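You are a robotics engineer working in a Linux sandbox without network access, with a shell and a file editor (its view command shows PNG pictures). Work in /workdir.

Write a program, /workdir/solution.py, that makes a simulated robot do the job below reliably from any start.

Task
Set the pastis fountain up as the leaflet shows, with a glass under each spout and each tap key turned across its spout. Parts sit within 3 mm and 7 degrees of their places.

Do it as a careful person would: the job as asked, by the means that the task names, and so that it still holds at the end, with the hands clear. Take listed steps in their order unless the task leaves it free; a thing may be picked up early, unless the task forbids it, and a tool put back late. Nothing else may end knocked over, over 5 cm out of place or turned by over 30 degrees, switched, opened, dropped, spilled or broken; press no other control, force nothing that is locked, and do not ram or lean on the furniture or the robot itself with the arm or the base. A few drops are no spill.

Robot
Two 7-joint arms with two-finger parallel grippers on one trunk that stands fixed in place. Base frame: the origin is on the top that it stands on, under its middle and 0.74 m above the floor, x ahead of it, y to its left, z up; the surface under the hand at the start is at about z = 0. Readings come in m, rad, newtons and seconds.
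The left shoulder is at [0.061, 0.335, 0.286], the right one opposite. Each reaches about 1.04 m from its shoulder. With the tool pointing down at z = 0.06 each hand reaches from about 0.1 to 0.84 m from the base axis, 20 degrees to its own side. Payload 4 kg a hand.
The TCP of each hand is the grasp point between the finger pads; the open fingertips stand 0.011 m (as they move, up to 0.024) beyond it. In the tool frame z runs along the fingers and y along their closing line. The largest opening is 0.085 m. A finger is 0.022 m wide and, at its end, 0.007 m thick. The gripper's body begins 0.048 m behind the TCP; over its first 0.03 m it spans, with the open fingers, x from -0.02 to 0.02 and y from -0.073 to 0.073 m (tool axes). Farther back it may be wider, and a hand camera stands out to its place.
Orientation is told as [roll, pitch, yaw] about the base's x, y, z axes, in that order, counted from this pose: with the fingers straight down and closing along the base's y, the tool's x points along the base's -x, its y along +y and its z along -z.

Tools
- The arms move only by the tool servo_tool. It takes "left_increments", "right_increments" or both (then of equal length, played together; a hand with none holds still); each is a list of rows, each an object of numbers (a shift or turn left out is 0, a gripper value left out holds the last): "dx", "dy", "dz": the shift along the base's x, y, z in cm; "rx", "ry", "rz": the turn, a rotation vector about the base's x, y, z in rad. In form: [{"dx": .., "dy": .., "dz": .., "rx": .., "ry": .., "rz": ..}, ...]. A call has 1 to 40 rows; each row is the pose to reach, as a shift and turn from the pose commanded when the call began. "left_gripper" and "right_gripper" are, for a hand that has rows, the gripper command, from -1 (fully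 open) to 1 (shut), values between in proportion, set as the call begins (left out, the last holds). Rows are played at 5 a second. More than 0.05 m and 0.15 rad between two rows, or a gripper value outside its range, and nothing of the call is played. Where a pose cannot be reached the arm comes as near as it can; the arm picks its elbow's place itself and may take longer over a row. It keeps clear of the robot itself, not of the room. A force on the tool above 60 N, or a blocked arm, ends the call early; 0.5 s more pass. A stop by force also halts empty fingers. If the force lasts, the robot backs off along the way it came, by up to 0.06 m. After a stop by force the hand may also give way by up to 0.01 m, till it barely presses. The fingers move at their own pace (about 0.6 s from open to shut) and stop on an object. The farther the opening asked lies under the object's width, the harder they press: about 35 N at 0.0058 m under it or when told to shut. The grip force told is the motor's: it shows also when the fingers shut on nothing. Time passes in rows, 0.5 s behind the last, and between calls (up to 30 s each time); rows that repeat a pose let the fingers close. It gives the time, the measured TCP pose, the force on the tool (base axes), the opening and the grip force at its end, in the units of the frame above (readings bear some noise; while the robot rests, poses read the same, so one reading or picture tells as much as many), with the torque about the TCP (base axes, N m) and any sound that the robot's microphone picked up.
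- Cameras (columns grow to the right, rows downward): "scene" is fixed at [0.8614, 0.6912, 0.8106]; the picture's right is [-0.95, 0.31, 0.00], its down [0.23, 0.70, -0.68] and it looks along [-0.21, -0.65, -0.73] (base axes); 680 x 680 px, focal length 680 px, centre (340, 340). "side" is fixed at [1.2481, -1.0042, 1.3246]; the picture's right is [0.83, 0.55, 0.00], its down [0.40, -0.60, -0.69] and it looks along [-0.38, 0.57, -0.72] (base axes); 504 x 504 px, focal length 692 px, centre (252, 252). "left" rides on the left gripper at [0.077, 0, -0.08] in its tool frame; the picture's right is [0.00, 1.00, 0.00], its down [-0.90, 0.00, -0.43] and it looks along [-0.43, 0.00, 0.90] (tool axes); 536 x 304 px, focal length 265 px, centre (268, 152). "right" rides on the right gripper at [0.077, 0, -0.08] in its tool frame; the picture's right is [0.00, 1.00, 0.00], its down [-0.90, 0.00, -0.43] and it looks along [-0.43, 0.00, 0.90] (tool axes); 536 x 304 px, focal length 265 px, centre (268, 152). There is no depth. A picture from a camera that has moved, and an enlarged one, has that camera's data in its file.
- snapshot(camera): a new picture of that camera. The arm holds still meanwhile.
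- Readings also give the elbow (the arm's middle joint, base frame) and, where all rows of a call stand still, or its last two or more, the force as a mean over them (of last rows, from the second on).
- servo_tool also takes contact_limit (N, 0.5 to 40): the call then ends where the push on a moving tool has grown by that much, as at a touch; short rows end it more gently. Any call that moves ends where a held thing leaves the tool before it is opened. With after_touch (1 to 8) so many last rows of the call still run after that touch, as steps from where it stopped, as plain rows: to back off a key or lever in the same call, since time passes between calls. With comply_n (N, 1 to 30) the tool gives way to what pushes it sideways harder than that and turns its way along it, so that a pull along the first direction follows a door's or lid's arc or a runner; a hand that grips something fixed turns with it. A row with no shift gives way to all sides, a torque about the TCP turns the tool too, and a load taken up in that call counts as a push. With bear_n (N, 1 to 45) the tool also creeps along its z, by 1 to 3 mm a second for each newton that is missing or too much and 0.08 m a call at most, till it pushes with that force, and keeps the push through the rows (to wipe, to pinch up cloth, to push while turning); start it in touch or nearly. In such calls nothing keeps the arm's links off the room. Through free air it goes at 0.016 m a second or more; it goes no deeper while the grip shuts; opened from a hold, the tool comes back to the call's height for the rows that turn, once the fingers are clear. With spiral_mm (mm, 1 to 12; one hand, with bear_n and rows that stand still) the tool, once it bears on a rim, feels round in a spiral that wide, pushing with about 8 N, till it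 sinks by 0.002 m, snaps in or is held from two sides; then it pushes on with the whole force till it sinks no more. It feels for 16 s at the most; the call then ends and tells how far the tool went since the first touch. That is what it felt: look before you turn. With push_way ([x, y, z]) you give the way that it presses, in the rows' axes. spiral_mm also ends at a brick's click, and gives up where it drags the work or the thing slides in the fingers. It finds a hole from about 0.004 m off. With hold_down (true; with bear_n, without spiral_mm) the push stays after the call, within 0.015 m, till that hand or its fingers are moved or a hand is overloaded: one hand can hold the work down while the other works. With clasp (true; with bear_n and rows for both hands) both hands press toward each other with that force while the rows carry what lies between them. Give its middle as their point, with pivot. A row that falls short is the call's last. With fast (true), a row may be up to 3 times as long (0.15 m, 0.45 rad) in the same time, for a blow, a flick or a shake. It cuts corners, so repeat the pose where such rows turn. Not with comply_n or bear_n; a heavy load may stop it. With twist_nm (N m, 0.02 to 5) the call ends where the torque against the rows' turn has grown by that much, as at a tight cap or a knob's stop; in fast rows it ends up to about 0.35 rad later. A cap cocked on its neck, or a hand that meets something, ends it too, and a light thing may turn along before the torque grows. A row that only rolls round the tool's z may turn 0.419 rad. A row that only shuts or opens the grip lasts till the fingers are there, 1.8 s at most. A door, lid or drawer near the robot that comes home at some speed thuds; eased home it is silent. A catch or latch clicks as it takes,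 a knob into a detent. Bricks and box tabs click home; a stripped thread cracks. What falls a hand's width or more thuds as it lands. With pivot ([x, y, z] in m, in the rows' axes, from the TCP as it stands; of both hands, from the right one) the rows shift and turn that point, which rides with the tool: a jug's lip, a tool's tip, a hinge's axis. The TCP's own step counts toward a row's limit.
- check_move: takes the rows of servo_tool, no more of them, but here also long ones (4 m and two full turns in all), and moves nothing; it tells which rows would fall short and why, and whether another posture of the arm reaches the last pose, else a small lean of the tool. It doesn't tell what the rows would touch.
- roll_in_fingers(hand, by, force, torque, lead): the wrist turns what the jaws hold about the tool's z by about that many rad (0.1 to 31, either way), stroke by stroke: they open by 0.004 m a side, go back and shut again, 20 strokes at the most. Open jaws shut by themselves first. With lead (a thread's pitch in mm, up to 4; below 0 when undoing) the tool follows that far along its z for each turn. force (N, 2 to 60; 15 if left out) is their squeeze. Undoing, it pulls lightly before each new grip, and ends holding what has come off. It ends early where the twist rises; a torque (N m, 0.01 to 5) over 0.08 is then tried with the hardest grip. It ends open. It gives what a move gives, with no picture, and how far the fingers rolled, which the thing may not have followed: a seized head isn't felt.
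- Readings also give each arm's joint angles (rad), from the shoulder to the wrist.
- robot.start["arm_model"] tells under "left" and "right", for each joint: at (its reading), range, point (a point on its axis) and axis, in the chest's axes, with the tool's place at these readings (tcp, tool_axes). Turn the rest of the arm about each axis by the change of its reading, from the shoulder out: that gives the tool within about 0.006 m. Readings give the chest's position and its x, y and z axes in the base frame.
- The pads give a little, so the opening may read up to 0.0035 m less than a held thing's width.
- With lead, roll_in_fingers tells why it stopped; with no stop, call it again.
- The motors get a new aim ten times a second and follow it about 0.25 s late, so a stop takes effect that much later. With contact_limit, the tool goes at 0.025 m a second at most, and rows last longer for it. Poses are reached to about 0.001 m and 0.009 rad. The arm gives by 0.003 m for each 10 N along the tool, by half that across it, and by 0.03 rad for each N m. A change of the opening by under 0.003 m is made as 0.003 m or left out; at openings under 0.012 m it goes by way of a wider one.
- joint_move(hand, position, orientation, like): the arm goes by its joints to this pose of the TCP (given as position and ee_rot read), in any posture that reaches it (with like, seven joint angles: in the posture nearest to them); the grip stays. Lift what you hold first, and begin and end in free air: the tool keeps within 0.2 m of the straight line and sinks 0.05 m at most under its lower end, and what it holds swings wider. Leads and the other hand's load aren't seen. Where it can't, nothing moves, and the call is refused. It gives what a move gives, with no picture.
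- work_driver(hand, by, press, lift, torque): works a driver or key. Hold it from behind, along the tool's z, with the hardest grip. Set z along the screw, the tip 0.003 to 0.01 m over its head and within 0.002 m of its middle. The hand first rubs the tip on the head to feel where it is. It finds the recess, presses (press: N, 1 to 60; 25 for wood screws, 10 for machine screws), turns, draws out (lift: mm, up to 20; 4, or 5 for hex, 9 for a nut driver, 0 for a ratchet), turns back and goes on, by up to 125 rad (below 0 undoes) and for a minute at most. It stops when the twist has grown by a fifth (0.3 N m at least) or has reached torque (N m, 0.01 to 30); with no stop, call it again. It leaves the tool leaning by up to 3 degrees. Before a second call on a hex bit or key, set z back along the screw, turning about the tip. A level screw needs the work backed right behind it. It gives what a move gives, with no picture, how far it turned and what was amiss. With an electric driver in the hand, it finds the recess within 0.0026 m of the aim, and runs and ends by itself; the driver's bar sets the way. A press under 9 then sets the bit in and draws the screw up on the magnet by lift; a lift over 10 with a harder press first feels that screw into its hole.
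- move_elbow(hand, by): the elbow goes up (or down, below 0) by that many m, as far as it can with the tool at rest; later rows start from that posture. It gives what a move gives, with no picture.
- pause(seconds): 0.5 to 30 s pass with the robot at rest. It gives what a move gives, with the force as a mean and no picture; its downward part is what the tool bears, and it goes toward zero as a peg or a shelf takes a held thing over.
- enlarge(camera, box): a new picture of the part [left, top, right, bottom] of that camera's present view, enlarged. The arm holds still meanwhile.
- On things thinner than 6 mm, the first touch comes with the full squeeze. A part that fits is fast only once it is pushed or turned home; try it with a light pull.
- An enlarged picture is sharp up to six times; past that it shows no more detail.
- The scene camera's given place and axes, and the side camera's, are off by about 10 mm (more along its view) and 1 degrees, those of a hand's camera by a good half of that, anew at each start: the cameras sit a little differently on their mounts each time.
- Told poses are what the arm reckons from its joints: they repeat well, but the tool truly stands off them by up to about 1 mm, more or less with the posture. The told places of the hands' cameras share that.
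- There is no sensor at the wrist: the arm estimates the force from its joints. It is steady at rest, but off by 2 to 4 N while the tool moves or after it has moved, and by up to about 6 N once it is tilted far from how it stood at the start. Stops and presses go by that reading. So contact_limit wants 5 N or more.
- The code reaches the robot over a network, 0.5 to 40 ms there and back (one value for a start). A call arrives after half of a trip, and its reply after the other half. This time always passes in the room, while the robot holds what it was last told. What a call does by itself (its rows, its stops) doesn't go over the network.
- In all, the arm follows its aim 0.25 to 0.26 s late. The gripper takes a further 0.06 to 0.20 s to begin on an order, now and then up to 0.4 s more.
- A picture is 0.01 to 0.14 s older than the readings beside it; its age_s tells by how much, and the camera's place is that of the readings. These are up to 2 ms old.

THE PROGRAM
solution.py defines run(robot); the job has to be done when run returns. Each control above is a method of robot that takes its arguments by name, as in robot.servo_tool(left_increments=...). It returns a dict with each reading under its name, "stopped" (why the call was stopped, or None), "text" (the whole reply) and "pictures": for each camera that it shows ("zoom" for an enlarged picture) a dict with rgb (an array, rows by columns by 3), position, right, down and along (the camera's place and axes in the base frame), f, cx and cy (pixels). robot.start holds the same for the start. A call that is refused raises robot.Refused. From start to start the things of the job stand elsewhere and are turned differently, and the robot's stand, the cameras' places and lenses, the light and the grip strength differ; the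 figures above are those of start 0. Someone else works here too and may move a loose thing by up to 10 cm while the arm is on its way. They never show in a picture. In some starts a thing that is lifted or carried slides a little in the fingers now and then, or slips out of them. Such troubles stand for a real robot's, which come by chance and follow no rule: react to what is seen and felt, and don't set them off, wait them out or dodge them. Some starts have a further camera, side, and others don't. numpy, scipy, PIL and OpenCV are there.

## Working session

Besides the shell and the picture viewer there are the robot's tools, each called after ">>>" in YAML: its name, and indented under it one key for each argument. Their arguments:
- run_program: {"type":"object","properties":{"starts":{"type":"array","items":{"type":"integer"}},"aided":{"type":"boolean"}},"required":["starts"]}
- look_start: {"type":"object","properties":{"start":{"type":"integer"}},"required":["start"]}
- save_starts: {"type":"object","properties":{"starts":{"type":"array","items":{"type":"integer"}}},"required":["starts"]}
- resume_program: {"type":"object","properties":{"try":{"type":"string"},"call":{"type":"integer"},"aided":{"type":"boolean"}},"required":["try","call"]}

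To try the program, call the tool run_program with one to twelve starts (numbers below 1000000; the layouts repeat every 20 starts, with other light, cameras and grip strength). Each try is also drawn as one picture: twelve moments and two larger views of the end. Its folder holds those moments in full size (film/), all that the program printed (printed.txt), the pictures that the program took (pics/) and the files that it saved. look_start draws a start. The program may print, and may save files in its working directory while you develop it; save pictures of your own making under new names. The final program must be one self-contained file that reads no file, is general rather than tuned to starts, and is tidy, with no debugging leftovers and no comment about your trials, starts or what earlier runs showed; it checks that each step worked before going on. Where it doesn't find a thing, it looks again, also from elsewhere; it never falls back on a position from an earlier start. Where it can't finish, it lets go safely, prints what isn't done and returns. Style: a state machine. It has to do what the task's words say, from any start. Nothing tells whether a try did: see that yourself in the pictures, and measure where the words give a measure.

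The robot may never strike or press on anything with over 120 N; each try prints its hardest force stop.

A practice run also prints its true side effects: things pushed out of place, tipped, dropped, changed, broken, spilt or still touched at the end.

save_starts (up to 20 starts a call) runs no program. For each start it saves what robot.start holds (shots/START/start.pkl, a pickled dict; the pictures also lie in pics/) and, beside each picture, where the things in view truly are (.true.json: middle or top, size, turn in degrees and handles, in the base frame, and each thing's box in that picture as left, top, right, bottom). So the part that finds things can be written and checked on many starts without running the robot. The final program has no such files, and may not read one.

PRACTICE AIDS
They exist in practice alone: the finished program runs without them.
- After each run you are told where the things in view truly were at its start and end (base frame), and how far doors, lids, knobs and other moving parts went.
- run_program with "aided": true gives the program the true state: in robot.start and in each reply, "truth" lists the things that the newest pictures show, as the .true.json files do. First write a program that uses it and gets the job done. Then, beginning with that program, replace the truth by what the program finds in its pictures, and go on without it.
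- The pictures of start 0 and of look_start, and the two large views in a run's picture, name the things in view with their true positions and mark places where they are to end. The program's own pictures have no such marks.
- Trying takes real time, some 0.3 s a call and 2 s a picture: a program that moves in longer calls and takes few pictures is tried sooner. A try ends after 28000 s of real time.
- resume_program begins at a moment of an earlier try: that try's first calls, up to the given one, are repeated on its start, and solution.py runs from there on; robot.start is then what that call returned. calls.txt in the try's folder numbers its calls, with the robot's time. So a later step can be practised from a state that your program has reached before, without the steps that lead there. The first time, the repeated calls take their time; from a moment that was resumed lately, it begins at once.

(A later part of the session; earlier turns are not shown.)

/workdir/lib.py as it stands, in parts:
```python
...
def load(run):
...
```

```bash
cd /workdir && sed -n 330,570p src/50_job.py; cat src/90_dev.py src/91_drop.py tmp/96_flat.py
```

```text
            hover = grip.backed(part.corners[:, 2].max() + 0.012 + fingertip(part.width) - grip.p[2])
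            hand.go(hover.raised(hand.aim.p[2] - hover.p[2]), hover)
        raise Trouble(f"the {kind.name} does not stand still")

    def grasp(self):
        hand, part = self.hand, self.part
        hand.take(part, self.nearest_grip(hand, part, hand.aim))
        self.loose.remove(part)
        self.setbacks_at_grasp, part.tries = self.setbacks, 0
        if not (part.lies or part.leans):
            hand.load.pose = self.measure_load(lifted=False)
        hand.go(hand.aim.raised(0.025))
        return self.move_on

    def move_on(self):
        part = self.part
        if part.lies and part.waist is part.kind.waists[0]:
            return self.hand_over
        return self.put_back if part.lies else self.let_hang if part.leans else self.carry

    def let_hang(self):
        """Lifts a part that was leaning clear of the table, and finds how far it has swung between the pads."""
        hand, kind = self.hand, self.part.kind
        hand.go(pointing_down(hand.aim.p, hand.aim.yaw).raised(0.02))
        pads, view = hand.pose.apply(UP * (fingertip(hand.width) - 4 * MM)), hand.look_around()
        poses = [hand.load_pose.turned(hand.pose.R[:, 1] * angle, pads) for angle in np.arange(-0.8, 0.8, 0.03)]
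        shifts = np.array(box(np.arange(-6, 7), [0], np.arange(-6, 7))) * MM @ hand.pose.R.T
        hand.load.pose = hand.pose.inverse() @ sweep(kind.shape, poses, shifts, [view], MM, (), 0.3)
        self.seen("hang", kind, hand.load_pose, view, likeness(Part(kind, hand.load_pose), [view], (), 0.3))
        return self.put_back

    def hand_over(self):
        """Passes a part that was lying to the other hand, which takes it by its top. Each hand leans halfway."""
        giver, taker, part = self.hand, self.other(self.hand), self.part
        spot = self.foot.pose.p + [-0.04, giver.sign * 0.17, 0]
        level = pointing_down(spot, giver.sign * 3 * QUARTER).raised(self.clear_height(giver, spot, spot) + 0.04)
        self.travel(giver, level)
        giver.go(level.turned(-giver.load_pose.lean / 2, level.p))
        offered = Part(part.kind, giver.load_pose)
        grip = self.nearest_grip(taker, offered, pointing_down(spot, np.pi))
        self.cross(taker, grip.backed(0.08), part.kind.opening)
        taker.go(grip.backed(0.035))
        taker.take(offered, grip)
        giver.let_go(part.opening)
        part.pose = self.free_pose(taker, Part(part.kind, Pose()))
        self.in_doubt = True
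        giver.go(giver.aim.backed(0.1))
        taker.go(taker.within_reach(pointing_down(taker.aim.backed(0.05).p, taker.aim.yaw)))
        taker.load.pose = self.measure_load(lifted=part.kind is not KEY)
        return self.carry

    def measure_load(self, lifted=True):
        """How the load sits in the fingers now."""
        hand, kind = self.hand, self.hand.load.kind
        view = hand.look(Part(kind, hand.load_pose))
        score, pose = refine_held(Part(kind, hand.load_pose), view, hand.pose, lifted)
        self.seen("load", kind, pose, view, score, (), hand.load_pose)
        if lifted and score < 0.3:
            raise Trouble(f"the {kind.name} is not seen in the fingers")
        return hand.pose.inverse() @ pose

    # fitting it

    def tool_for(self, seat):
        """The tool pose that puts the load on a seat, at the yaw nearest to the tool's present one."""
        hand, kind = self.hand, self.hand.load.kind
        now = (hand.aim @ hand.load.pose).yaw
        yaw = now - wrap(now - seat.yaw, kind.period) if kind.period else now
        return upright(seat.p, yaw) @ hand.load.pose.inverse()

    def carry(self):
        """Brings the load beside its place, so that the place shows."""
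        hand, kind = self.hand, self.place.kind
        seat = self.seat(self.place)
        beside = pointing_down(seat.p, self.tool_yaws(hand, kind, seat.yaw)[0])
        beside = beside.shifted(-beside.R[:, 0] * kind.stand_off)
        beside.p[2] = self.clear_height(hand, beside.p, seat.p)
        self.travel(hand, beside)
        return self.sight

    def sight(self):
        """Measures the part on which the load is to sit."""
        hand, base = self.hand, self.fitted[self.place.base]
        others = self.parts(but=base)
        view = hand.past_load(hand.look_near(self.seat(self.place).p + UP * self.place.kind.depth / 2, 0.05))
        slack = standing(3 * MM, 0.01 if base.kind.period else 1e-4)
        found = Part(base.kind, fit(base.kind.shape, base.pose, [view], slack, 4 * MM, others))
        self.seen("sight", base.kind, found.pose, view, likeness(found, [view], others, 0.02), others, base.pose)
        if likeness(found, [view], others, 0.02) < 0.8:
            self.follow_fountain()
            raise Trouble(f"the {base.kind.name} is not where it was")
        base.pose = found.pose
        if base is self.foot:
            self.foot_seen_by[hand] = base.pose
        return self.line_up

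    def follow_fountain(self):
        """Looks whether the foot has been moved with all that is on it, or the part under the load alone."""
        hand, base = self.hand, self.fitted[self.place.base]
        view, before = hand.past_load(hand.look_around()), self.foot.pose
        for score, foot in search(FOOT, [view], before.p, 0.12, most=3, least=0.3)[:1]:
            if score > 0.6:
                move = upright(foot.pose.p, before.yaw + wrap(foot.pose.yaw - before.yaw, QUARTER)) @ before.inverse()
                for part in self.fitted.values():
                    part.pose = move @ part.pose
                self.foot_seen_by = {seer: move @ pose for seer, pose in self.foot_seen_by.items()}
        found = Part(base.kind, refine(base, [view], self.parts(but=base), 0.3))
        if likeness(found, [view], self.parts(but=base), 0.3) > 0.6:
            base.pose = found.pose

    def line_up(self):
        """Holds the load just over the mouth of its place."""
        hand, kind = self.hand, self.place.kind
        mouth = self.target(self.place).raised(kind.depth + 2 * MM)
        above = self.tool_for(mouth.raised(0.013))
        hand.go(above.raised(max(0, hand.aim.p[2] - above.p[2])), above)
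        hand.load.pose = self.measure_load()
        if hand.feel(self.tool_for(mouth), 3 * MM):
            raise Trouble(f"the {kind.name} met something over its place")
        for _ in range(8):
            miss = (hand.load_pose.p - mouth.p) * [1, 1, 0]
            if np.linalg.norm(miss) < kind.play:
                break
            hand.play([hand.aim.shifted(-0.6 * miss)] * 2)
        if np.linalg.norm(self.measure_load().p - hand.load.pose.p) > 2 * MM:
            raise Trouble(f"the {kind.name} slid in the fingers")
        return self.insert

    def gap(self):
        """How far the load is over the height at which it is let go."""
        return self.hand.load_pose.p[2] - self.seat(self.place).p[2] - self.place.kind.drop

    def insert(self):
        hand, kind = self.hand, self.place.kind
        hand.feel(hand.aim.raised(-self.gap()), 1.5 * MM)
        self.note("insert", (hand.load_pose.p - self.target(self.place).p) / MM)
        if self.gap() > 3 * MM and kind in (STEM, CROWN):
            hand.play([hand.aim] * 3, bear_n=8, spiral_mm=4)
            self.note("spiral", (hand.load_pose.p - self.target(self.place).p) / MM)
        if self.gap() > 3 * MM:
            raise Trouble(f"the {kind.name} does not go in")
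        return self.release

    def release(self):
        hand, kind = self.hand, self.place.kind
        self.fitted[self.place] = Part(kind, self.seat(self.place))
        hand.let_go(kind.opening)
        hand.go(hand.aim.raised(kind.shape.height - kind.pinch + 0.025))
        return self.verify

    # checking

    def check(self, place, leeway):
        """Takes a close look at a fitted part. If it is off its seat, it counts as loose or lost again."""
        part, seat = self.fitted[place], self.seat(place)
        kind, others, view = part.kind, self.parts(but=part), self.hand.look(part)
        spin, lift = 0.05 if kind.period else 1e-4, 0.2 * MM if kind is KEY else 2 * MM
        if kind is KEY:
            part.pose = seat
        found = Part(kind, fit(kind.shape, part.pose, [view], [2 * MM, 2 * MM, lift, 0.02, 0.02, spin], 3 * MM, others))
        score = likeness(found, [view], others, 0.3)
        self.seen("check", kind, found.pose, view, score, others, seat)
        if (score > 0.55 and np.linalg.norm(found.pose.p - seat.p) < leeway
                and angle_between(seat, found.pose) < min(0.1, 5 * MM / kind.shape.radius)):
            part.pose = fit(kind.shape, part.pose, [view], standing(2 * MM, spin), 3 * MM, others)
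            return
        del self.fitted[place]
        poses = [found.pose.turned(UP * yaw, found.pose.p) for yaw in np.arange(0, kind.period or 0.01, 0.05)]
        part.pose = sweep(kind.shape, poses, grid(2 * MM, 0.5 * MM), [view], 0.4 * MM, others, 0.3)
        self.loose.append(part)
        raise Trouble(f"the {kind.name} is not on its seat")

    def verify(self):
        """Checks the part just fitted; and all of them, if the next part will put some out of reach."""
        self.check(self.place, 2.8 * MM)
        self.in_doubt |= any(place.kind in (CROWN, GLOBE) for place in self.open_places()[:1])
        return self.choose

    def inspect(self):
        """Checks from both sides the fitted parts that a knock would shift."""
        places = [place for place in self.places
                  if place.kind in (GLASS, CROWN, KEY, LID) and place in self.fitted and place.base in self.fitted]
        for hand in self.hands if places else ():
            self.look_out(hand, self.foot.pose.p + [0, hand.sign * 0.15, 0.1], 0.0, 0.32, 0.25)
            for place in places:
                if place.kind in (CROWN, LID) or self.hand_for(self.seat(place).p) is hand:
                    self.check(place, 5 * MM)
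        self.in_doubt = False
        return self.choose if self.open_places() else self.finish

    # setbacks, and the end

    def recover(self):
        """Gets the hand clear of things, and goes back to the start of the step."""
        hand = self.hand
        self.debug_recover()
        if self.part and apart(hand.pose, self.foot.pose) < 0.15:
            self.in_doubt = True
        if hand.load and not hand.holds:
            self.lost, hand.load = hand.pose, None
        if self.part and not hand.load:
            hand.set_fingers(max(hand.width, self.part.opening))
        if hand.aim.p[2] < self.clear_height(hand, hand.aim.p, hand.aim.p) + 0.04:
            hand.go(hand.within_reach(hand.aim.backed(0.04)))
        self.hand = self.other(hand) if self.other(hand).load else hand
        if not self.hand.load:
            return self.resume if self.setbacks < MOST_SETBACKS else self.finish
        if self.setbacks >= min(self.setbacks_at_grasp + 3, MOST_SETBACKS):
            return self.put_back
        return self.move_on

    def put_back(self):
        """Sets the load down to be taken anew: where it stood, or in the open if it was lying or leaning."""
        hand, part = self.hand, self.part
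        self.setbacks += 1
        if part.lies or part.leans:
            part.pose = self.free_pose(hand, part)
        down = (part.pose @ hand.load.pose.inverse()).raised(part.kind.drop)
        if self.setbacks < MOST_SETBACKS + 4:
            self.travel(hand, down.raised(0.03))
        hand.feel(hand.aim.raised(down.p[2] - hand.aim.p[2]))
        hand.let_go(part.opening)
        self.loose.append(part)
        hand.go(hand.within_reach(hand.aim.backed(0.05)))
        return self.choose if self.setbacks < MOST_SETBACKS else self.finish

    def finish(self):
        for hand in self.hands:
            self.park(hand)


def run(robot):
    Job(robot).run()


# ================================================================ development only
import pickle, traceback, io
np.set_printoptions(precision=4, suppress=True, linewidth=200)
NAMES = {'fountain foot': FOOT, 'fountain stem': STEM, 'pastis glass': GLASS, 'tap crown': CROWN, 'tap key': KEY, 'red seal': SEAL, 'glass globe': GLOBE, 'ice strainer': STRAINER, 'fountain lid': LID}
LOG = []; TRACE = []; BUDGET = 800
class Spy:
    def __init__(s, robot):
        s.r = robot; s.start = robot.start; s.Refused = robot.Refused; s.n = 0; s.truth = robot.start.get('truth'); s.t = 0
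    def __getattr__(s, name):
        def call(**kw):
            if s.n > BUDGET: raise SystemError('call budget')
            r = getattr(s.r, name)(**kw); s.n += 1
            s.t = r.get('t', s.t)
            if r.get('truth'): s.truth = r['truth']
            TRACE.append((s.n, name, {k: v for k, v in r.items() if k not in ('pictures', 'text', 'arm_model')}))
            for p in r['pictures'].values(): p['call'] = s.n; p['truth'] = r.get('truth')
            for l in r['text'].split('\n'):
                if l and not any(l.startswith(k) for k in ('t:', 'left_', 'right_', 'chest', 'taken')) and 'joints allow' not in l and 'times; it' not in l: print(f'   |{s.n}|', l)
            return r
        return call
_init = View.__init__
def _vinit(s, picture, mount=None):
    _init(s, picture, mount); s.picture = picture
View.__init__ = _vinit
def pack(v):
    p = dict(v.picture); p['rgb'] = cv2.imencode('.png', p['rgb'])[1]
    return dict(picture=p, mount=(v.mount.p, v.mount.R), free=cv2.imencode('.png', v.free)[1])
def tpose(t): return upright([*t['centre'][:2], t['foot_top_z'][0]], np.radians(t['yaw']))
NOTES = io.StringIO()
def note(s, *a): print(f'[{s.robot.n} t{s.robot.t}]', *[round(float(x), 4) if isinstance(x, (float, np.floating)) else x for x in a], file=NOTES)
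def seen(s, tag, kind, pose, view, score, others=(), before=None):
    extra = []; views = view if isinstance(view, list) else [view]; view = views[0]
    if before is not None: extra += ['moved', ((pose.p - before.p) / MM).round(2), np.degrees(turn_between(before.R, pose.R)).round(1)]
    ts = [t for t in view.picture.get('truth') or [] if NAMES.get(t['name']) is kind]
    if ts:
        mid = pose.apply(kind.shape.middle); t = min(ts, key=lambda t: np.linalg.norm(t['centre'] - mid)); extra += ['truth', t['centre'], t['foot_top_z'], t['yaw'], t.get('tilt'), 'err', ((mid - t['centre']) / MM).round(1)]
    s.note(tag, kind.name, round(score, 2), pose.p, round(np.degrees(pose.yaw), 1), f't{np.degrees(pose.tilt):.1f}', *extra)
    LOG.append(dict(tag=tag, kind=kind.name, pose=(pose.p, pose.R), before=before and (before.p, before.R), views=[pack(v) for v in views], score=score, others=[(o.kind.name, o.pose.p, o.pose.R) for o in others], call=s.robot.n))
Job.note, Job.seen = note, seen
def surveyed(s, centre, views):
    LOG.append(dict(tag='survey', centre=centre, views=[pack(v) for v in views], foot=(s.foot.pose.p, s.foot.pose.R), call=s.robot.n, others=[(o.kind.name, o.pose.p, o.pose.R) for o in s.parts()]))
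def debug_recover(s):
    s.note('recover at', s.hand.pose.p, s.hand.width, s.hand.squeeze); print('   at call', s.robot.n)
Job.surveyed, Job.debug_recover = surveyed, debug_recover
def run(robot):
    try: Job(Spy(robot)).run()
    except Exception: print(traceback.format_exc()[-700:])
    open('notes.txt', 'w').write(NOTES.getvalue()); pickle.dump(LOG, open('log.pkl', 'wb')); pickle.dump(TRACE, open('trace.pkl', 'wb'))

# dev: lets chosen parts fall, as slips do, to practise the recovery
BUDGET = 1500; MOST_SETBACKS = 40
_carry = Job.carry
DROPS = {STEM: 1, GLASS: 2, CROWN: 1, KEY: 5, SEAL: 1, GLOBE: 1, STRAINER: 1, LID: 1}
def carry(s):
    hand, kind = s.hand, s.hand.load.kind
    rng = np.random.default_rng(int(abs(s.foot.pose.p[0]) * 1e6) + s.robot.n)
    if DROPS.get(kind) and not getattr(s.part, 'fell', 0) and s.part.tries == 0 and s.setbacks_at_grasp == s.setbacks and getattr(s, 'fresh', {}).get(s.part):
        DROPS[kind] -= 1
        seat = s.seat(s.place); length = rng.uniform(0.0, 0.07 if kind in (GLASS, GLOBE) else 0.12)
        rise = min(length, s.clear_height(hand, hand.aim.p, seat.p) - hand.aim.p[2])
        goal = hand.aim.raised(rise); goal2 = goal.shifted(unit((seat.p - goal.p) * [1, 1, 0]) * (length - rise))
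        hand.go(goal, goal2)
        print('DROP', kind.name, s.robot.n, round(rise, 3), round(length - rise, 3))
        hand.set_fingers(kind.opening)
        raise SystemError('still held')
    return _carry(s)
carry.__name__ = 'carry'
Job.carry = carry
_survey = Job.survey
def survey(s):
    state = _survey(s); s.fresh = {p: True for p in s.loose}; return state
survey.__name__ = 'survey'
Job.survey = survey

# dev: stem, crown, then a seal that leans on its peg, then the globe after being tipped over
BUDGET = 600
_leaflet = leaflet
def leaflet(): return [p for p in _leaflet() if p.kind not in (GLASS, KEY, STRAINER, LID)]
_missing = Job.missing
def missing(s, kind):
    if kind in (GLASS, KEY, STRAINER, LID): return sum(p.kind is kind for p in s.parts()) < (4 if kind in (GLASS, KEY) else 1)
    return _missing(s, kind)
Job.missing = missing
TODO = [SEAL, GLOBE]
_carry = Job.carry
def carry(s):
    hand, kind = s.hand, s.part.kind
    if kind in TODO:
        TODO.remove(kind)
        rng = np.random.default_rng(int(abs(s.foot.pose.p[0]) * 1e6) + s.robot.n)
        a = rng.uniform(0, 2 * np.pi); way = np.array([np.cos(a), np.sin(a), 0])
        if kind is SEAL:
            hand.go(hand.aim.shifted(way * rng.uniform(0.012, 0.025)))
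        else:
            if way[0] > 0.3: way[0] *= -1
            hand.go(hand.aim.turned(np.cross(UP, way) * 0.55, hand.load_pose.p).raised(-0.01))
        print('TIP', kind.name, s.robot.n)
        hand.set_fingers(0.085)
    return _carry(s)
carry.__name__ = 'carry'
Job.carry = carry
```

```bash
cd /workdir && cat src/30_vision.py; cat nt.sh fin.py lib.py ed.py
```

```text
# ---------------------------------------------------------------- seeing

class View:
    """A picture, the place of its camera, and the pixels that the hand's own load and fingers cover."""

    def __init__(self, picture, mount=None):
        axes = np.c_[picture["right"], picture["down"], picture["along"]]
        self.told = Pose(picture["position"], Rotation.from_matrix(axes).as_matrix())
        self.mount = mount or Pose()
        self.focal, self.centre = picture["f"], np.array([picture["cx"], picture["cy"]])
        self.image = cv2.GaussianBlur(picture["rgb"].astype(np.float32), (0, 0), 0.6)
        self.free = np.zeros(self.image.shape[:2], np.uint8)
        self.free[3:-3, 3:-3] = 1
        self.grains = {}

    @property
    def pose(self):
        return self.told @ self.mount

    def project(self, points):
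        q = self.pose.local(points)
        return self.centre + self.focal * q[..., :2] / np.maximum(q[..., 2:], 0.005)

    def scale(self, point):
        """Pixels for each m, at that point."""
        return self.focal / max(self.pose.local(point)[2], 0.02)

    def covered(self, outlines, margin=0.5 * MM):
        """The same view, less the pixels behind each of these sets of points."""
        view = copy.copy(self)
        view.free = self.free.copy()
        for points in outlines:
            hull = cv2.convexHull(np.round(self.project(points)).astype(np.int32))
            cv2.fillConvexPoly(view.free, hull, 0)
            cv2.polylines(view.free, [hull], True, 0, max(3, round(2 * margin * self.scale(points.mean(0)))))
        return view

    def cells(self, pixels):
        rows, cols = self.free.shape
        return np.clip(pixels[..., 1], 0, rows - 1).astype(int), np.clip(pixels[..., 0], 0, cols - 1).astype(int)

    def shows(self, points):
        return self.free[self.cells(self.project(points))] > 0

    def normals(self, points, tangents):
        along = unit(self.project(points + tangents * 1e-4) - self.project(points))
        return np.c_[-along[:, 1], along[:, 0]]

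    def edges_of(self, shape, pose, others=()):
        """The edge points of a shape that should show in this view, and their normals in the picture."""
        eye = self.pose.p
        points, tangents = shape.seen_from(pose.local(eye))
        points, tangents = pose.apply(points), tangents @ pose.R.T
        keep = self.shows(points)
        for other in others:
            keep[keep] = ~other.kind.shape.hides(other.pose.local(points[keep]), other.pose.local(eye))
        return points[keep], self.normals(points[keep], tangents[keep])

    def grain(self, blur):
        """For each pixel a complex number: its angle is twice that of the edge there, its size (0 to 1)
        tells how plain that edge is."""
        blur = round(float(np.clip(blur, 0.7, 6.0)), 1)
        if blur not in self.grains:
            gx, gy = (cv2.Sobel(self.image, cv2.CV_32F, dx, 1 - dx, scale=1 / 8) for dx in (1, 0))
            xx, yy, xy = (cv2.GaussianBlur(g.sum(-1), (0, 0), blur) for g in (gx * gx, gy * gy, gx * gy))
            self.grains[blur] = (xx - yy + 2j * xy) / (xx + yy + 3 * np.percentile(xx + yy, 30) + 4)
        return self.grains[blur]

    def edge_offsets(self, points, normals, window):
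        """How many pixels along its normal the picture's edge lies from each point, and a weight for each."""
        steps = np.arange(-window - 1.5, window + 1.51, 0.5)
        sideways = np.array([-1.5, 0, 1.5])[:, None] * (normals[:, None, None, ::-1] * [1, -1])
        probes = self.project(points)[:, None, None] + steps[:, None, None] * normals[:, None, None] + sideways
        probes = (probes - 0.5).astype(np.float32).reshape(len(points), -1, 2)
        strips = cv2.remap(self.image, probes, None, cv2.INTER_LINEAR, borderMode=cv2.BORDER_REPLICATE)
        strips = strips.reshape(len(points), len(steps), 3, 3).mean(2)
        slope = np.linalg.norm(strips[:, 2:] - strips[:, :-2], axis=-1)
        before, here, after, steps = slope[:, :-2], slope[:, 1:-1], slope[:, 2:], steps[2:-2]
        merit = here * ((here >= before) & (here > after)) * np.exp(-0.5 * (steps / (0.6 * window)) ** 2)
        best = np.arange(len(points)), merit.argmax(1)
        a, b, c = before[best], here[best], after[best]
        offsets = steps[best[1]] + 0.25 * (a - c) / np.minimum(a - 2 * b + c, -1e-6)
        return np.where(merit[best] > 2, offsets, 0), np.where(merit[best] > 2, b / (b + 12), 0)


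def scan(shape, pose, shifts, views, blur, others=(), samples=160, least=0.75):
    """For each shift of the pose: how well (-1 to 1) the shape's edges run along edges in the views.
    It counts against a pose if less than the least share of its edges shows."""
    total, count = np.zeros(len(shifts)), np.zeros(len(shifts))
    for view in views:
        eye = view.pose.p
        points, tangents = shape.seen_from(pose.local(eye), samples)
        points, tangents = pose.apply(points), tangents @ pose.R.T
        open_to_view = np.ones(len(points), bool)
        for other in others:
            open_to_view &= ~other.kind.shape.hides(other.pose.local(points), other.pose.local(eye))
        across = np.conj(view.normals(points, tangents) @ [1, 1j]) ** 2
        cells = view.cells(view.project(points + shifts[:, None]))
        seen = view.free[cells] * open_to_view
        grain = view.grain(blur * view.scale(pose.apply(shape.middle)))
        total += ((grain[cells] * across).real * seen).mean(1)
        count += seen.mean(1)
    return total / np.maximum(count, least * len(views))


def agreement(shape, pose, views, others=(), least=0.75):
    return scan(shape, pose, np.zeros((1, 3)), views, 0.0, others, 800, least)[0]


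def sweep(shape, poses, shifts, views, blur, others=(), least=0.75):
    """Of these poses, each with each of the shifts, the one that agrees best with the views."""
    scores = np.array([scan(shape, pose, shifts, views, blur, others, 400, least) for pose in poses])
    which, shift = np.unravel_index(scores.argmax(), scores.shape)
    return poses[which].shifted(shifts[shift])


def fit(shape, pose, views, slack, reach=3 * MM, others=(), axes=np.eye(3)):
    """The pose that lays the shape's edges on those of the views, which are sought within a reach.
    slack is the likely error of the given pose: three shifts along the axes and three turns about them."""
    prior, frame = pose, np.kron(np.eye(2), axes)
    stiffness = frame @ np.diag(np.asarray(slack, float) ** -2) @ frame.T
    for window in reach * np.array([1, 0.7, 0.4, 0.25, 0.15]):
        rows, gaps, weights, widths = [], [], [], []
        for view in views:
            points, normals = view.edges_of(shape, pose, others)
            if len(points):
                pixels = max(2.0, window * view.scale(pose.apply(shape.middle)))
                offsets, strengths = view.edge_offsets(points, normals, pixels)
                q = view.pose.local(points)
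                push = view.focal / q[:, 2:] * np.c_[normals, -(normals * q[:, :2]).sum(1) / q[:, 2]] @ view.pose.R.T
                rows.append(np.c_[push, np.cross(points - pose.p, push)])
                gaps.append(offsets)
                weights.append(strengths)
                widths.append(np.full(len(points), pixels / 4))
        if not rows:
            break
        rows, gaps, weights, widths = (np.concatenate(column) for column in (rows, gaps, weights, widths))
        drift = np.r_[pose.p - prior.p, turn_between(prior.R, pose.R)]
        step = np.zeros(6)
        for _ in range(10):
            trust = 0.2 * weights / (1 + ((rows @ step - gaps) / widths) ** 2)
            step = np.linalg.solve(rows.T @ (trust[:, None] * rows) + stiffness,
                                   rows.T @ (trust * gaps) - stiffness @ drift)
        pose = Pose(pose.p + step[:3], turn(step[3:]) @ pose.R)
    return pose


def solve_mount(views, poses):
    """The mount that makes the poses of the foot in these views one upright pose on the table;
    that pose; and how far the worst view is still off it."""
    seen = [view.pose.inverse() @ pose for view, pose in zip(views, poses)]

    def unpack(x):
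        return Pose(x[:3], turn(x[3:6])), upright([x[6], x[7], TABLE], x[8])

    def misfit(x):
        mount, foot = unpack(x)
        errors = [x[:3] / (6 * MM), x[3:6] / 0.012]
        for view, relative in zip(views, seen):
            pose = view.told @ mount @ relative
            errors += [(pose.p - foot.p) / (0.4 * MM), turn_between(foot.R, pose.R) / 0.002]
        return np.concatenate(errors)

    first = np.r_[np.zeros(6), poses[0].p[:2], poses[0].yaw]
    mount, foot = unpack(least_squares(misfit, first, x_scale=MM, loss="soft_l1", f_scale=2).x)
    return mount, foot, max(apart(view.told @ mount @ relative, foot) for view, relative in zip(views, seen))


def grid(half, step):
    line = np.arange(-half + step / 2, half, step)
    return np.array([(x, y, 0) for x in line for y in line])


def standing(shift, yaw=0.2, height=0.1 * MM):
    """The slack of a part that stands upright."""
    return np.array([shift, shift, height, 1e-4, 1e-4, yaw])


def has_colour(part, views):
    """Whether the part has its colour in most of the views that show it."""
    if not part.kind.colour:
        return True
    test, points = part.kind.colour[0], part.pose.apply(part.kind.colour[1])
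    votes = [test(*np.median(view.image[view.cells(view.project(points[shown]))], axis=0))
             for view in views for shown in [view.shows(points)] if shown.any()]
    return 2 * sum(votes) >= len(votes)


def likeness(part, views, others=(), least=0.75):
    """How well the views agree with a part: about 1 where it is, and under a half where it is not."""
    return agreement(part.kind.shape, part.pose, views, others, least) / part.kind.plain


def refine(part, views, others=(), least=0.75):
    """The exact pose of a part that rests on something, from a pose that is some mm off."""
    kind, shape = part.kind, part.kind.shape
    turns = kind.period or part.lies
    yaws = np.arange(-3, 4) * 1.5 * MM / shape.radius if turns else [0.0]
    poses = [part.pose.turned(UP * yaw, part.middle) for yaw in yaws]
    pose = sweep(shape, poses, grid(8 * MM, 0.5 * MM), views, 0.4 * MM, others, least)
    if kind is STEM:
        poses = [pose.turned(pose.R[:, 2] * yaw, pose.p) for yaw in np.arange(0, QUARTER, 0.05)]
        pose = sweep(Shape(shape.bodies[1]), poses, np.zeros((1, 3)), views, 0.0)
    return fit(shape, pose, views, standing(2 * MM, 0.05 if turns else 1e-4), 1.5 * MM, others)


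def held_key_poses(pose, view, tool, lifted):
    """The poses that agree with the near end of a held key's wing, where brass gives way to black.
    Little else of the key shows. Once lifted, it may have slid down the pads and pitched."""
    wing = (pose.apply(KEY.shape.bodies[1].corners) - view.pose.p) @ tool.R
    x, _, z = wing[np.argmax(wing[:, 0] / wing[:, 2])]
    gaps, found = np.arange(12, -16, -0.08) * MM, []
    for aside in wing[:, 1].mean() + np.linspace(-1.5, 1.5, 7) * MM:
        line = view.pose.p + (np.outer(gaps, [1, 0, 0]) + [x, aside, z]) @ tool.R.T
        colours = ndimage.gaussian_filter1d(view.image[view.cells(view.project(line))], 2, axis=0)
        change = np.linalg.norm(np.gradient(np.sqrt(colours), axis=0), axis=1)
        brass = np.flatnonzero(0.8 * colours[:, 0] - colours[:, 2] > 18).max(initial=0)
        found.append(gaps[np.argmax(change * (np.abs(gaps - gaps[brass]) < 0.5 * MM))])
    gap = np.median(found)
    if not lifted or gap < 0:
        return [pose.shifted(tool.R[:, 0] * gap)]
    down = -gap * z / (x + gap)
    slid, pitches = pose.shifted(tool.R[:, 2] * down), np.linspace(-1, 1, 11) * min(0.07, 0.02 * down / MM)
    return [slid.turned(tool.R[:, 1] * pitch, slid.apply(UP * 30 * MM)) for pitch in pitches]


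def refine_held(part, view, tool, lifted):
    """The likeness and the pose of a part that may have slid and turned between the fingers of a tool."""
    kind = part.kind

    def best_of(poses, shifts, blur, slack):
        pose = sweep(kind.shape, poses, np.array(shifts) * MM @ tool.R.T, [view], blur, (), 0.3)
        slack = [*np.multiply(slack, MM), 0.02, 0.02, 0.02 if kind.period else 1e-4]
        pose = fit(kind.shape, pose, [view], slack, 2 * MM, (), tool.R)
        return likeness(Part(kind, pose), [view], (), 0.3), pose

    if kind is KEY:
        shifts = box([0], np.arange(-1.5, 1.6, 0.25), [0])
        return best_of(held_key_poses(part.pose, view, tool, lifted), shifts, 0.3 * MM, (0.2, 1, 0.1))
    slides = box(np.arange(-10, 10, 0.7), (-1, 0, 1), np.arange(-5, 9, 0.7) if lifted else [0])
    score, pose = best_of([part.pose], slides, 0.5 * MM, (2, 1, 2 if lifted else 0.3))
    if lifted and score < 1:
        angles = np.linspace(-0.09, 0.09, 7)
        turns = box([0], angles, angles) if kind is CROWN else box(angles, angles, [0])
        poses = [part.pose.turned(tool.R @ vector, part.pose.apply(UP * kind.pinch)) for vector in turns]
        score, pose = max((score, pose), best_of(poses, slides[::2], 0.7 * MM, (2, 1, 2)), key=lambda find: find[0])
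    return score, pose


def refine_fallen(part, views, others):
    """The pose of a part that may lean or lie on anything, from views of two sides."""
    kind, shape, steps = part.kind, part.kind.shape, np.arange(-7, 8) * MM
    guesses = [sweep(shape, [part.pose], np.array(box(steps, steps, steps)), views, 0.8 * MM, others)]
    angles, steps = np.arange(-2, 3) * 3 * MM / max(shape.radius, shape.height / 2), steps[3:12:2]
    for _ in range(3):
        pose, turns = guesses[-1], box(angles, angles, angles if kind.period else [0])
        poses = [pose.turned(pose.R @ vector, pose.apply(shape.middle)) for vector in turns]
        guesses.append(sweep(shape, poses, np.array(box(steps, steps, steps)), views, 0.8 * MM, others))
    finds = []
    for pose in guesses[0], guesses[-1]:
        for reach in (4 * MM, 2 * MM):
            pose = fit(shape, pose, views, [4 * MM] * 3 + [0.1] * 3, reach, others)
        surface = min((TABLE, BOARD, MARBLE, kind.stands), key=lambda height: abs(height - pose.p[2]))
        if pose.tilt < 0.05 and abs(pose.p[2] - surface) < 2 * MM:
            pose = upright([*pose.apply(shape.middle)[:2], surface], pose.yaw)
        finds.append(Part(kind, refine(Part(kind, pose), views, others)))
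    return max(finds, key=lambda find: likeness(find, views, others) - 0.2 * find.pose.tilt).pose


def resting_poses(kind, fallen, step):
    """The poses in which a part may be found, with its middle over the origin."""
    shape, poses = kind.shape, []
    for tilt in (0.0, *kind.tilts) if fallen else (0.0,):
        pose = Pose(R=turn([tilt, 0, 0]))
        pose.p -= [*pose.apply(shape.middle)[:2], pose.apply(shape.corners)[:, 2].min()]
        lever = max(shape.radius if kind.period else 0, np.sin(tilt) * shape.height / 2, MM)
        yaws = np.arange(0, 2 * np.pi if tilt else kind.period or 0.1, np.clip(2.5 * step / lever, 0.1, 0.4))
        heights = {TABLE, BOARD, MARBLE, BOARD if tilt else kind.stands} if fallen else {kind.stands}
        poses += [upright(UP * height, yaw) @ pose for height in heights for yaw in yaws]
    return poses


def search(kind, views, centre, half, others=(), most=6, least=0.75, fallen=False):
    """The likeliest parts of a kind in a square about a point, as (likeness, part), the best first."""
    tile = min(half, 0.04)
    step = min(max(2.5 * MM, kind.shape.radius / 25), tile / 4)
    poses, shifts, peaks = resting_poses(kind, fallen, step), grid(tile, step), []
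    side = round(np.sqrt(len(shifts)))
    for middle in grid(tile * np.ceil(half / tile), 2 * tile) + [*centre[:2], 0]:
        near = [view for view in views if view.shows(middle + grid(1.5 * tile, tile)).any()]
        if near:
            scores = np.array([scan(kind.shape, pose.shifted(middle), shifts, near, 0.6 * step, least=least)
                               for pose in poses])
            best = scores.max(0)
            for i in np.flatnonzero(best == ndimage.maximum_filter(best.reshape(side, side), 7).ravel()):
                peaks.append((best[i], Part(kind, poses[scores[:, i].argmax()].shifted(middle + shifts[i]))))
    parts = []
    for _, part in sorted(peaks, key=lambda peak: -peak[0])[:40 * most]:
        if (len(parts) < most and all(np.linalg.norm(part.middle - other.middle) > 6 * MM for other in parts)
                and has_colour(part, views) and not any(part.overlaps(other) for other in others)):
            parts.append(part)
    slack = [5 * MM] * 3 + [0.1, 0.1, 0.2] if fallen else standing(0.01, 0.3 if kind.period else 1e-4)
    for part in parts:
        part.pose = fit(kind.shape, part.pose, views, slack, others=others)
    return sorted(((likeness(part, views, others, least), part) for part in parts), key=lambda find: -find[0])
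#!/bin/bash
# nt.sh RUN FROM TO : compact notes
awk -v a=$2 -v b=$3 '{n=substr($1,2)+0; if(n>=a&&n<=b) print}' /workdir/runs/$1/notes.txt | sed -E 's/ t[0-9.]+\]/]/; s/ +/ /g; s/\[ /[/g; s/ \]/]/g; s/truth (\[[^]]*\]) \[[^]]*\]/T\1/'
import sys
from lib import *
for d in sorted(sum((glob.glob('runs/'+a) for a in sys.argv[1:]),[])):
    if not os.path.exists(d+'/trace.pkl'): continue
    T=pickle.load(open(d+'/trace.pkl','rb')); tr=[r['truth'] for _,_,r in T if r.get('truth')]
    if not tr: continue
    last={}
    for t in tr[-14:]:
        for o in t:
            if o['name'] in NAMES:
                last[(o['name'],) if NAMES[o['name']] not in (GLASS,KEY) else (o['name'],)+tuple(np.sign(np.array(o['centre'][:2])-F['centre'][:2])) if 'F' in globals() else None]=o
                if o['name']=='fountain foot': F=o
    last.pop(None,None)
    f=last.get(('fountain foot',)); s=d[5:]
    if not f: continue
    for n in ('fountain stem','tap crown','red seal','glass globe','ice strainer','fountain lid'):
        o=last.get((n,))
        if o: s+=f" {n.split()[-1][:3]} {np.round((np.array(o['centre'][:2])-f['centre'][:2])*1000).astype(int)} t{o.get('tilt',0)}".replace('[ ','[').replace('  ',' ')
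    c=last.get(('tap crown',))
    if c: s+=f" | cy {wrap(c['yaw']-f['yaw'],90):.0f} keys "+str([int(wrap(o['yaw']-c['yaw']-45,90)) for k,o in last.items() if k[0]=='tap key'])
    print(s)
import glob,pickle,time
for _f in sorted(glob.glob('/workdir/src/[1-5]*.py')): exec(compile(open(_f).read(),_f,'exec'))
from mont import mont
np.set_printoptions(precision=4,suppress=True,linewidth=200)
NAMES={'fountain foot':FOOT,'fountain stem':STEM,'pastis glass':GLASS,'tap crown':CROWN,'tap key':KEY,'red seal':SEAL,'glass globe':GLOBE,'ice strainer':STRAINER,'fountain lid':LID}
def tpose(t): return upright([*t['centre'][:2],t['foot_top_z'][0]],np.radians(t['yaw']))
def draw(v,sh,ps,scale=2,im=None,col=(0,255,0),others=()):
    if im is None:
        im=np.clip(v.image[...,::-1],0,255); im=(im*(0.6+0.4*v.free[...,None])).astype(np.uint8)
        im=cv2.resize(im,None,fx=scale,fy=scale,interpolation=cv2.INTER_CUBIC)
    X,_=v.edges_of(sh,ps,others)
    for u in v.project(X)*scale-0.5:
        if np.abs(u).max()<1e4: cv2.circle(im,tuple(np.round(u*16).astype(int)),12,col,-1,cv2.LINE_AA,4)
    return im
import json,os
KINDS={k.name:k for k in NAMES.values()}
def unpack(d):
    p=dict(d['picture']); p['rgb']=cv2.imdecode(p['rgb'],1); v=View(p,Pose(*d['mount'])); v.free=cv2.imdecode(d['free'],0); v.picture=p; return v
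def load(run):
    d=glob.glob(f'/workdir/runs/{run.rstrip("/")}')[0]; L=pickle.load(open(d+'/log.pkl','rb'))
    for l in L:
        l['views']=[unpack(v) for v in l['views']]
        for k in ('pose','before','foot'):
            if l.get(k): l[k]=Pose(*l[k])
        if 'kind' in l: l['kind']=KINDS[l['kind']]
        l['others']=[Part(KINDS[n],Pose(p,R)) for n,p,R in l.get('others',[])]
    return L
def pics(run):
    out=[]
    for f in sorted(glob.glob(f'/workdir/runs/{run}*/pics/*_zoom.png')):
        j=json.load(open(f[:-3]+'json')); j['rgb']=cv2.imread(f)[...,::-1].copy(); out.append(j)
    return out
def edit(p, *pairs):
    s=open(p).read()
    for a,b in pairs:
        assert s.count(a)==1,(p,a,s.count(a)); s=s.replace(a,b)
    open(p,'w').write(s)
def between(p,a,b,new):
    s=open(p).read(); i=s.index(a); j=s.index(b,i) if b else len(s); open(p,'w').write(s[:i]+new+s[j:])
```

```bash
cd /workdir && ls runs | tail -8; for r in 026_start0 026_start3; do echo == $r; head -c 2500 runs/$r/printed.txt; done; ./nt.sh 026_start0 95 200 | cut -c1-200 | head -40
```

```text
024_start0
024_start3
024_start4
025_start3
026_start0
026_start3
026_start4
026_start9
== 026_start0
TIP seal 96
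carry: the seal has left the fingers
   at call 97
   |115| stopped in row 2 (right hand): the held thing left the tool; the commanded pose is now the measured one
   |117| stopped in row 1 (right hand): the held thing left the tool; the commanded pose is now the measured one
   |133| stopped in row 3 (right hand): the held thing left the tool; the commanded pose is now the measured one
grasp: the seal has left the fingers
   at call 133
   |152| stopped in row 2 (right hand): the held thing left the tool; the commanded pose is now the measured one
grasp: the right hand did not get there: stopped in row 2 (right hand): the held thing left the tool; the commanded pose is now the measured one
   at call 152
   |160| stopped in row 17 (right hand): the force on the tool changed by as much as was asked; the commanded pose now lies on the row's line, as far along as the tool got
insert: the seal does not go in
   at call 160
line_up: the seal slid in the fingers
   at call 167
   |170| stopped in row 10 (right hand): the force on the tool changed by as much as was asked; the commanded pose now lies on the row's line, as far along as the tool got
   |187| stopped in row 3 (right hand): the held thing left the tool; the commanded pose is now the measured one
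grasp: the right hand did not get there: stopped in row 3 (right hand): the held thing left the tool; the commanded pose is now the measured one
   at call 187
   |195| stopped in row 12 (right hand): the force on the tool changed by as much as was asked; the commanded pose now lies on the row's line, as far along as the tool got
insert: the seal does not go in
   at call 195
line_up: the seal slid in the fingers
   at call 202
line_up: the seal slid in the fingers
   at call 230
line_up: the seal slid in the fingers
   at call 237
   |245| stopped in row 15 (right hand): the force on the tool changed by as much as was asked; the commanded pose now lies on the row's line, as far along as the tool got
insert: the seal does not go in
   at call 245
   |262| stopped in row 1 (right hand): the held thing left the tool; the commanded pose is now the measured one
   |275| stopped in row 12 (right hand): the force on the tool changed by as much as was asked; the commanded pose now lies on the row's line, as far along as the tool got
insert: the seal does not go in
   at call 275
Not done: seal, globe
== 026_start3
TIP seal 98
carry: the seal has left the fingers
   at call 99
line_up: the seal slid in the fingers
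   at call 146
line_up: the seal slid in the fingers
   at call 161
line_up: the seal slid in the fingers
   at call 169
   |187| stopped in row 2 (right hand): the held thing left the tool; the commanded pose is now the measured one
   |198| stopped in row 12 (right hand): the force on the tool changed by as much as was asked; the commanded pose now lies on the row's line, as far along as the tool got
insert: the seal does not go in
   at call 198
insert: the seal does not go in
   at call 206
line_up: the seal slid in the fingers
   at call 214
   |237| stopped in row 3 (right hand): the held thing left the tool; the commanded pose is now the measured one
grasp: the seal has left the fingers
   at call 237
   |256| stopped in row 2 (right hand): the held thing left the tool; the commanded pose is now the measured one
   |265| stopped in row 12 (right hand): the force on the tool changed by as much as was asked; the commanded pose now lies on the row's line, as far along as the tool got
insert: the seal does not go in
   at call 265
line_up: the seal slid in the fingers
   at call 272
   |283| stopped in row 16 (right hand): the force on the tool changed by as much as was asked; the commanded pose now lies on the row's line, as far along as the tool got
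insert: the seal does not go in
   at call 283
line_up: the seal slid in the fingers
   at call 311
Not done: seal, globe
[97] recover at [0.4705 -0.3 0.0666] 0.0853 0.0
[107] study seal 1.04 [0.4714 -0.3006 0.0204] -110.2 t28.8 T[0.47, -0.301, 0.024] 85.0 29 err [0.3 0.9 -1.4]
[110] examine seal 1.0 [0.4713 -0.3009 0.0204] -110.2 t28.8 T[0.47, -0.301, 0.024] 85.0 29 err [0.2 0.6 -1.4]
[112] examine seal 0.95 [0.4713 -0.3009 0.0205] -110.2 t28.8 T[0.47, -0.301, 0.024] 85.0 29 err [0.2 0.6 -1.4]
[120] hang seal 0.86 [0.4594 -0.2959 0.0574] -110.9 t0.1 T[0.463, -0.298, 0.068] 87.0 5 err [-3.6 2.1 -8.1]
[126] examine seal 1.11 [0.5158 -0.1676 0.0119] -0.0 t0.0 T[0.516, -0.169, 0.015] -163.0 0 err [-0.2 1.4 -0.6]
[128] examine seal 1.08 [0.516 -0.1679 0.0119] -0.0 t0.0 T[0.516, -0.169, 0.015] -163.0 0 err [0. 1.1 -0.6]
[132] load seal 0.55 [0.515 -0.1677 0.0119] 0.2 t0.2 moved [-1.4 0.03 -0.02] [0.1 0. 0.] T[0.517, -0.168, 0.014] -164.0 0 err [-2. 0.3 0.4]
[133] recover at [0.5152 -0.1679 0.0559] 0.0344 0.1
[143] study seal 0.91 [0.514 -0.168 0.012] -0.0 t0.0 T[0.515, -0.169, 0.015] -164.0 0 err [-1. 1. -0.5]
[145] examine seal 1.12 [0.5146 -0.1673 0.0119] -0.0 t0.0 T[0.515, -0.169, 0.015] -164.0 0 err [-0.4 1.7 -0.6]
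[147] examine seal 1.08 [0.5147 -0.1676 0.0119] -0.0 t0.0 T[0.515, -0.169, 0.015] -164.0 0 err [-0.3 1.4 -0.6]
[151] load seal 0.61 [0.5143 -0.1676 0.0119] 0.2 t0.4 moved [-1.03 -0.04 -0.03] [0.3 0.2 -0.] T[0.515, -0.169, 0.014] -167.0 0 err [-0.6 1.4 0.4]
[152] recover at [0.5145 -0.167 0.0453] 0.0384 4.9
[155] sight crown 1.19 [0.5833 0.0471 0.1079] 81.3 t0.0 moved [-0.04 -0.31 0.02] [0. -0. -0.] T[0.583, 0.046, 0.131] 81.0 0 err [0.3 1. -0.1]
[157] load seal 0.81 [0.5861 0.0432 0.1618] 0.1 t3.9 moved [2.6 -3.78 -7.76] [-3.8 -0.1 -0.] T[0.585, 0.046, 0.17] -167.0 1 err [1.1 -2.7 -5.7]
[159] load seal 0.77 [0.5829 0.0469 0.1561] 0.1 t0.6 moved [0.15 0.06 -0.1] [-0.1 -0.4 -0.] T[0.581, 0.05, 0.165] -168.0 4 err [1.9 -3.1 -6.4]
[160] insert [0.84 -0.3616 7.2451]
[160] recover at [0.582 0.0492 0.1711] 0.0412 20.8
[163] sight crown 1.15 [0.5828 0.0474 0.1079] 81.5 t0.0 moved [-0.51 0.39 -0.04] [0. 0. 0.1] T[0.583, 0.046, 0.131] 81.0 0 err [-0.2 1.4 -0.1]
[165] load seal 0.44 [0.5815 0.0496 0.1744] -0.5 t6.5 moved [-1.07 2.24 5.2] [-3.6 -5.2 -0.3] T[0.581, 0.049, 0.179] -170.0 36 err [0.3 0.8 -2.2]
[167] load seal 0.5 [0.5822 0.0491 0.1622] -0.5 t5.6 moved [-0.28 1.64 6.46] [-5.2 -2. 0.2] T[0.583, 0.047, 0.16] -170.0 31 err [-0.9 2.3 4.7]
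[167] recover at [0.5841 0.0458 0.1812] 0.0409 20.1
[175] check crown 1.02 [0.5835 0.0448 0.1085] 81.4 t0.1 moved [0.58 -2.74 0.55] [-0.1 -0. 0.] T[0.583, 0.046, 0.131] 81.0 0 err [0.4 -1.2 0.5]
[178] check crown 1.08 [0.5824 0.0469 0.1077] 81.4 t0.1 moved [-0.49 -0.65 -0.25] [-0.1 -0.1 0.1] T[0.583, 0.046, 0.131] 81.0 0 err [-0.7 0.9 -0.3]
[180] examine seal 1.12 [0.515 -0.1707 0.0119] -0.0 t0.0 T[0.515, -0.172, 0.015] -171.0 0 err [-0. 1.3 -0.6]
[182] examine seal 1.06 [0.5156 -0.1708 0.0119] -0.0 t0.0 T[0.515, -0.172, 0.015] -171.0 0 err [0.6 1.2 -0.6]
[186] load seal 0.55 [0.5153 -0.1703 0.0121] 0.1 t0.2 moved [-1.37 -0.19 -0.02] [0.1 0. -0.] T[0.517, -0.171, 0.014] -174.0 0 err [-1.7 0.7 0.6]
[187] recover at [0.5158 -0.1713 0.0567] 0.0363 5.5
[190] sight crown 1.19 [0.5828 0.0474 0.1079] 81.4 t0.0 moved [0.47 0.6 -0.03] [0. -0. -0.] T[0.583, 0.046, 0.131] 81.0 0 err [-0.2 1.4 -0.1]
[192] load seal 0.81 [0.5867 0.0425 0.1625] -0.0 t3.6 moved [3.18 -4.77 -7.08] [-3.4 -1.7 -0.] T[0.585, 0.047, 0.172] -175.0 0 err [1.6 -4.4 -7.]
[194] load seal 0.79 [0.5828 0.0473 0.1551] -0.0 t0.2 moved [0.01 -0.09 -0.1] [-0.2 -0.4 -0.] T[0.582, 0.051, 0.165] -175.0 4 err [0.8 -3.7 -7.4]
[195] insert [-0.4585 0.4051 13.1592]
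[195] recover at [0.5822 0.0505 0.1766] 0.0363 6.0
[198] sight crown 1.15 [0.5829 0.0474 0.1079] 81.5 t0.0 moved [0.14 0.06 -0.03] [0. 0. 0.] T[0.583, 0.046, 0.131] 81.0 0 err [-0.1 1.4 -0.1]
[200] load seal 0.72 [0.5838 0.0459 0.1673] 0.1 t5.9 moved [0.59 -1.24 -1.47] [-5.3 -2. 0.1] T[0.582, 0.051, 0.179] -175.0 3 err [1.7 -4.8 -9.2]
```

```bash
cd /workdir && cat > tmp/sw.py <<'E'
import sys,pickle,numpy as np
run=sys.argv[1]; a,b=int(sys.argv[2]),int(sys.argv[3])
T=pickle.load(open(f'runs/{run}/trace.pkl','rb'))
for n,name,r in T:
    if a<=n<=b:
        s=[x for x in ('left','right') if r[x+'_width']<0.07] or ['right']
        s=s[0]
        t=[o for o in r.get('truth') or [] if o['name']=='red seal']
        p=np.array(r[s+'_position'])
        print(n,name[:5],s[0],round(r['t'],1),np.round(p*1000,1),round(r[s+'_width']*1000,1),r[s+'_grasp_force'],np.round(r[s+'_wrist_force'],1),(r['stopped'] or '')[-0:][:60][16:50], (np.round((np.array(t[0]['centre'])-p)*1000),t[0].get('size'),t[0].get('tilt')) if t else '')
E
python3 tmp/sw.py 026_start0 128 133; python3 tmp/sw.py 026_start0 148 161;  python3 tmp/sw.py 026_start0 183 196; python3 tmp/sw.py 026_start3 130 146
```

```text
148 servo r 309.5 [ 514.7 -167.4   31.5] 58.3 0.0 [-0.5 -1.4  1.5]  (array([  0.,  -2., -16.]), [0.042, 0.04, 0.005], 0)
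149 servo r 311.4 [ 514.8 -167.1   34.6] 38.1 11.0 [-1.7  1.1  2.4]  (array([  0.,  -2., -21.]), [0.042, 0.04, 0.005], 0)
150 servo r 313.1 [ 514.8 -167.1   34.8] 36.9 20.2 [-2.   0.7  7.2]  (array([  0.,  -2., -21.]), [0.042, 0.04, 0.005], 0)
183 servo r 366.1 [ 515.8 -170.6   32. ] 58.0 0.0 [-1.1  0.   1.7]  (array([ -1.,  -1., -17.]), [0.042, 0.04, 0.005], 0)
184 servo r 367.9 [ 515.6 -170.8   34.9] 37.2 9.2 [-2.9 -0.7  6.7]  (array([  0.,  -1., -21.]), [0.042, 0.04, 0.005], 0)
185 servo r 369.3 [ 516.8 -170.5   35.2] 33.5 20.6 [-1.3 -0.4  4.1]  (array([  0.,  -1., -21.]), [0.042, 0.04, 0.005], 0)
130 servo r 258.9 [ 505.8 -176.9   81.6] 58.0 0.0 [1.1 0.4 1.2]  (array([  4.,   4., -67.]), [0.042, 0.04, 0.005], 0)Traceback (most recent call last):
  File "/workdir/tmp/sw.py", line 6, in <module>
    s=[x for x in ('left','right') if r[x+'_width']<0.07] or ['right']
                                      ~^^^^^^^^^^^^
KeyError: 'left_width'
Traceback (most recent call last):
  File "/workdir/tmp/sw.py", line 6, in <module>
    s=[x for x in ('left','right') if r[x+'_width']<0.07] or ['right']
                                      ~^^^^^^^^^^^^
KeyError: 'left_width'
Traceback (most recent call last):
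  File "/workdir/tmp/sw.py", line 6, in <module>
    s=[x for x in ('left','right') if r[x+'_width']<0.07] or ['right']
                                      ~^^^^^^^^^^^^
KeyError: 'left_width'
Traceback (most recent call last):
  File "/workdir/tmp/sw.py", line 6, in <module>
    s=[x for x in ('left','right') if r[x+'_width']<0.07] or ['right']
                                      ~^^^^^^^^^^^^
KeyError: 'left_width'
```

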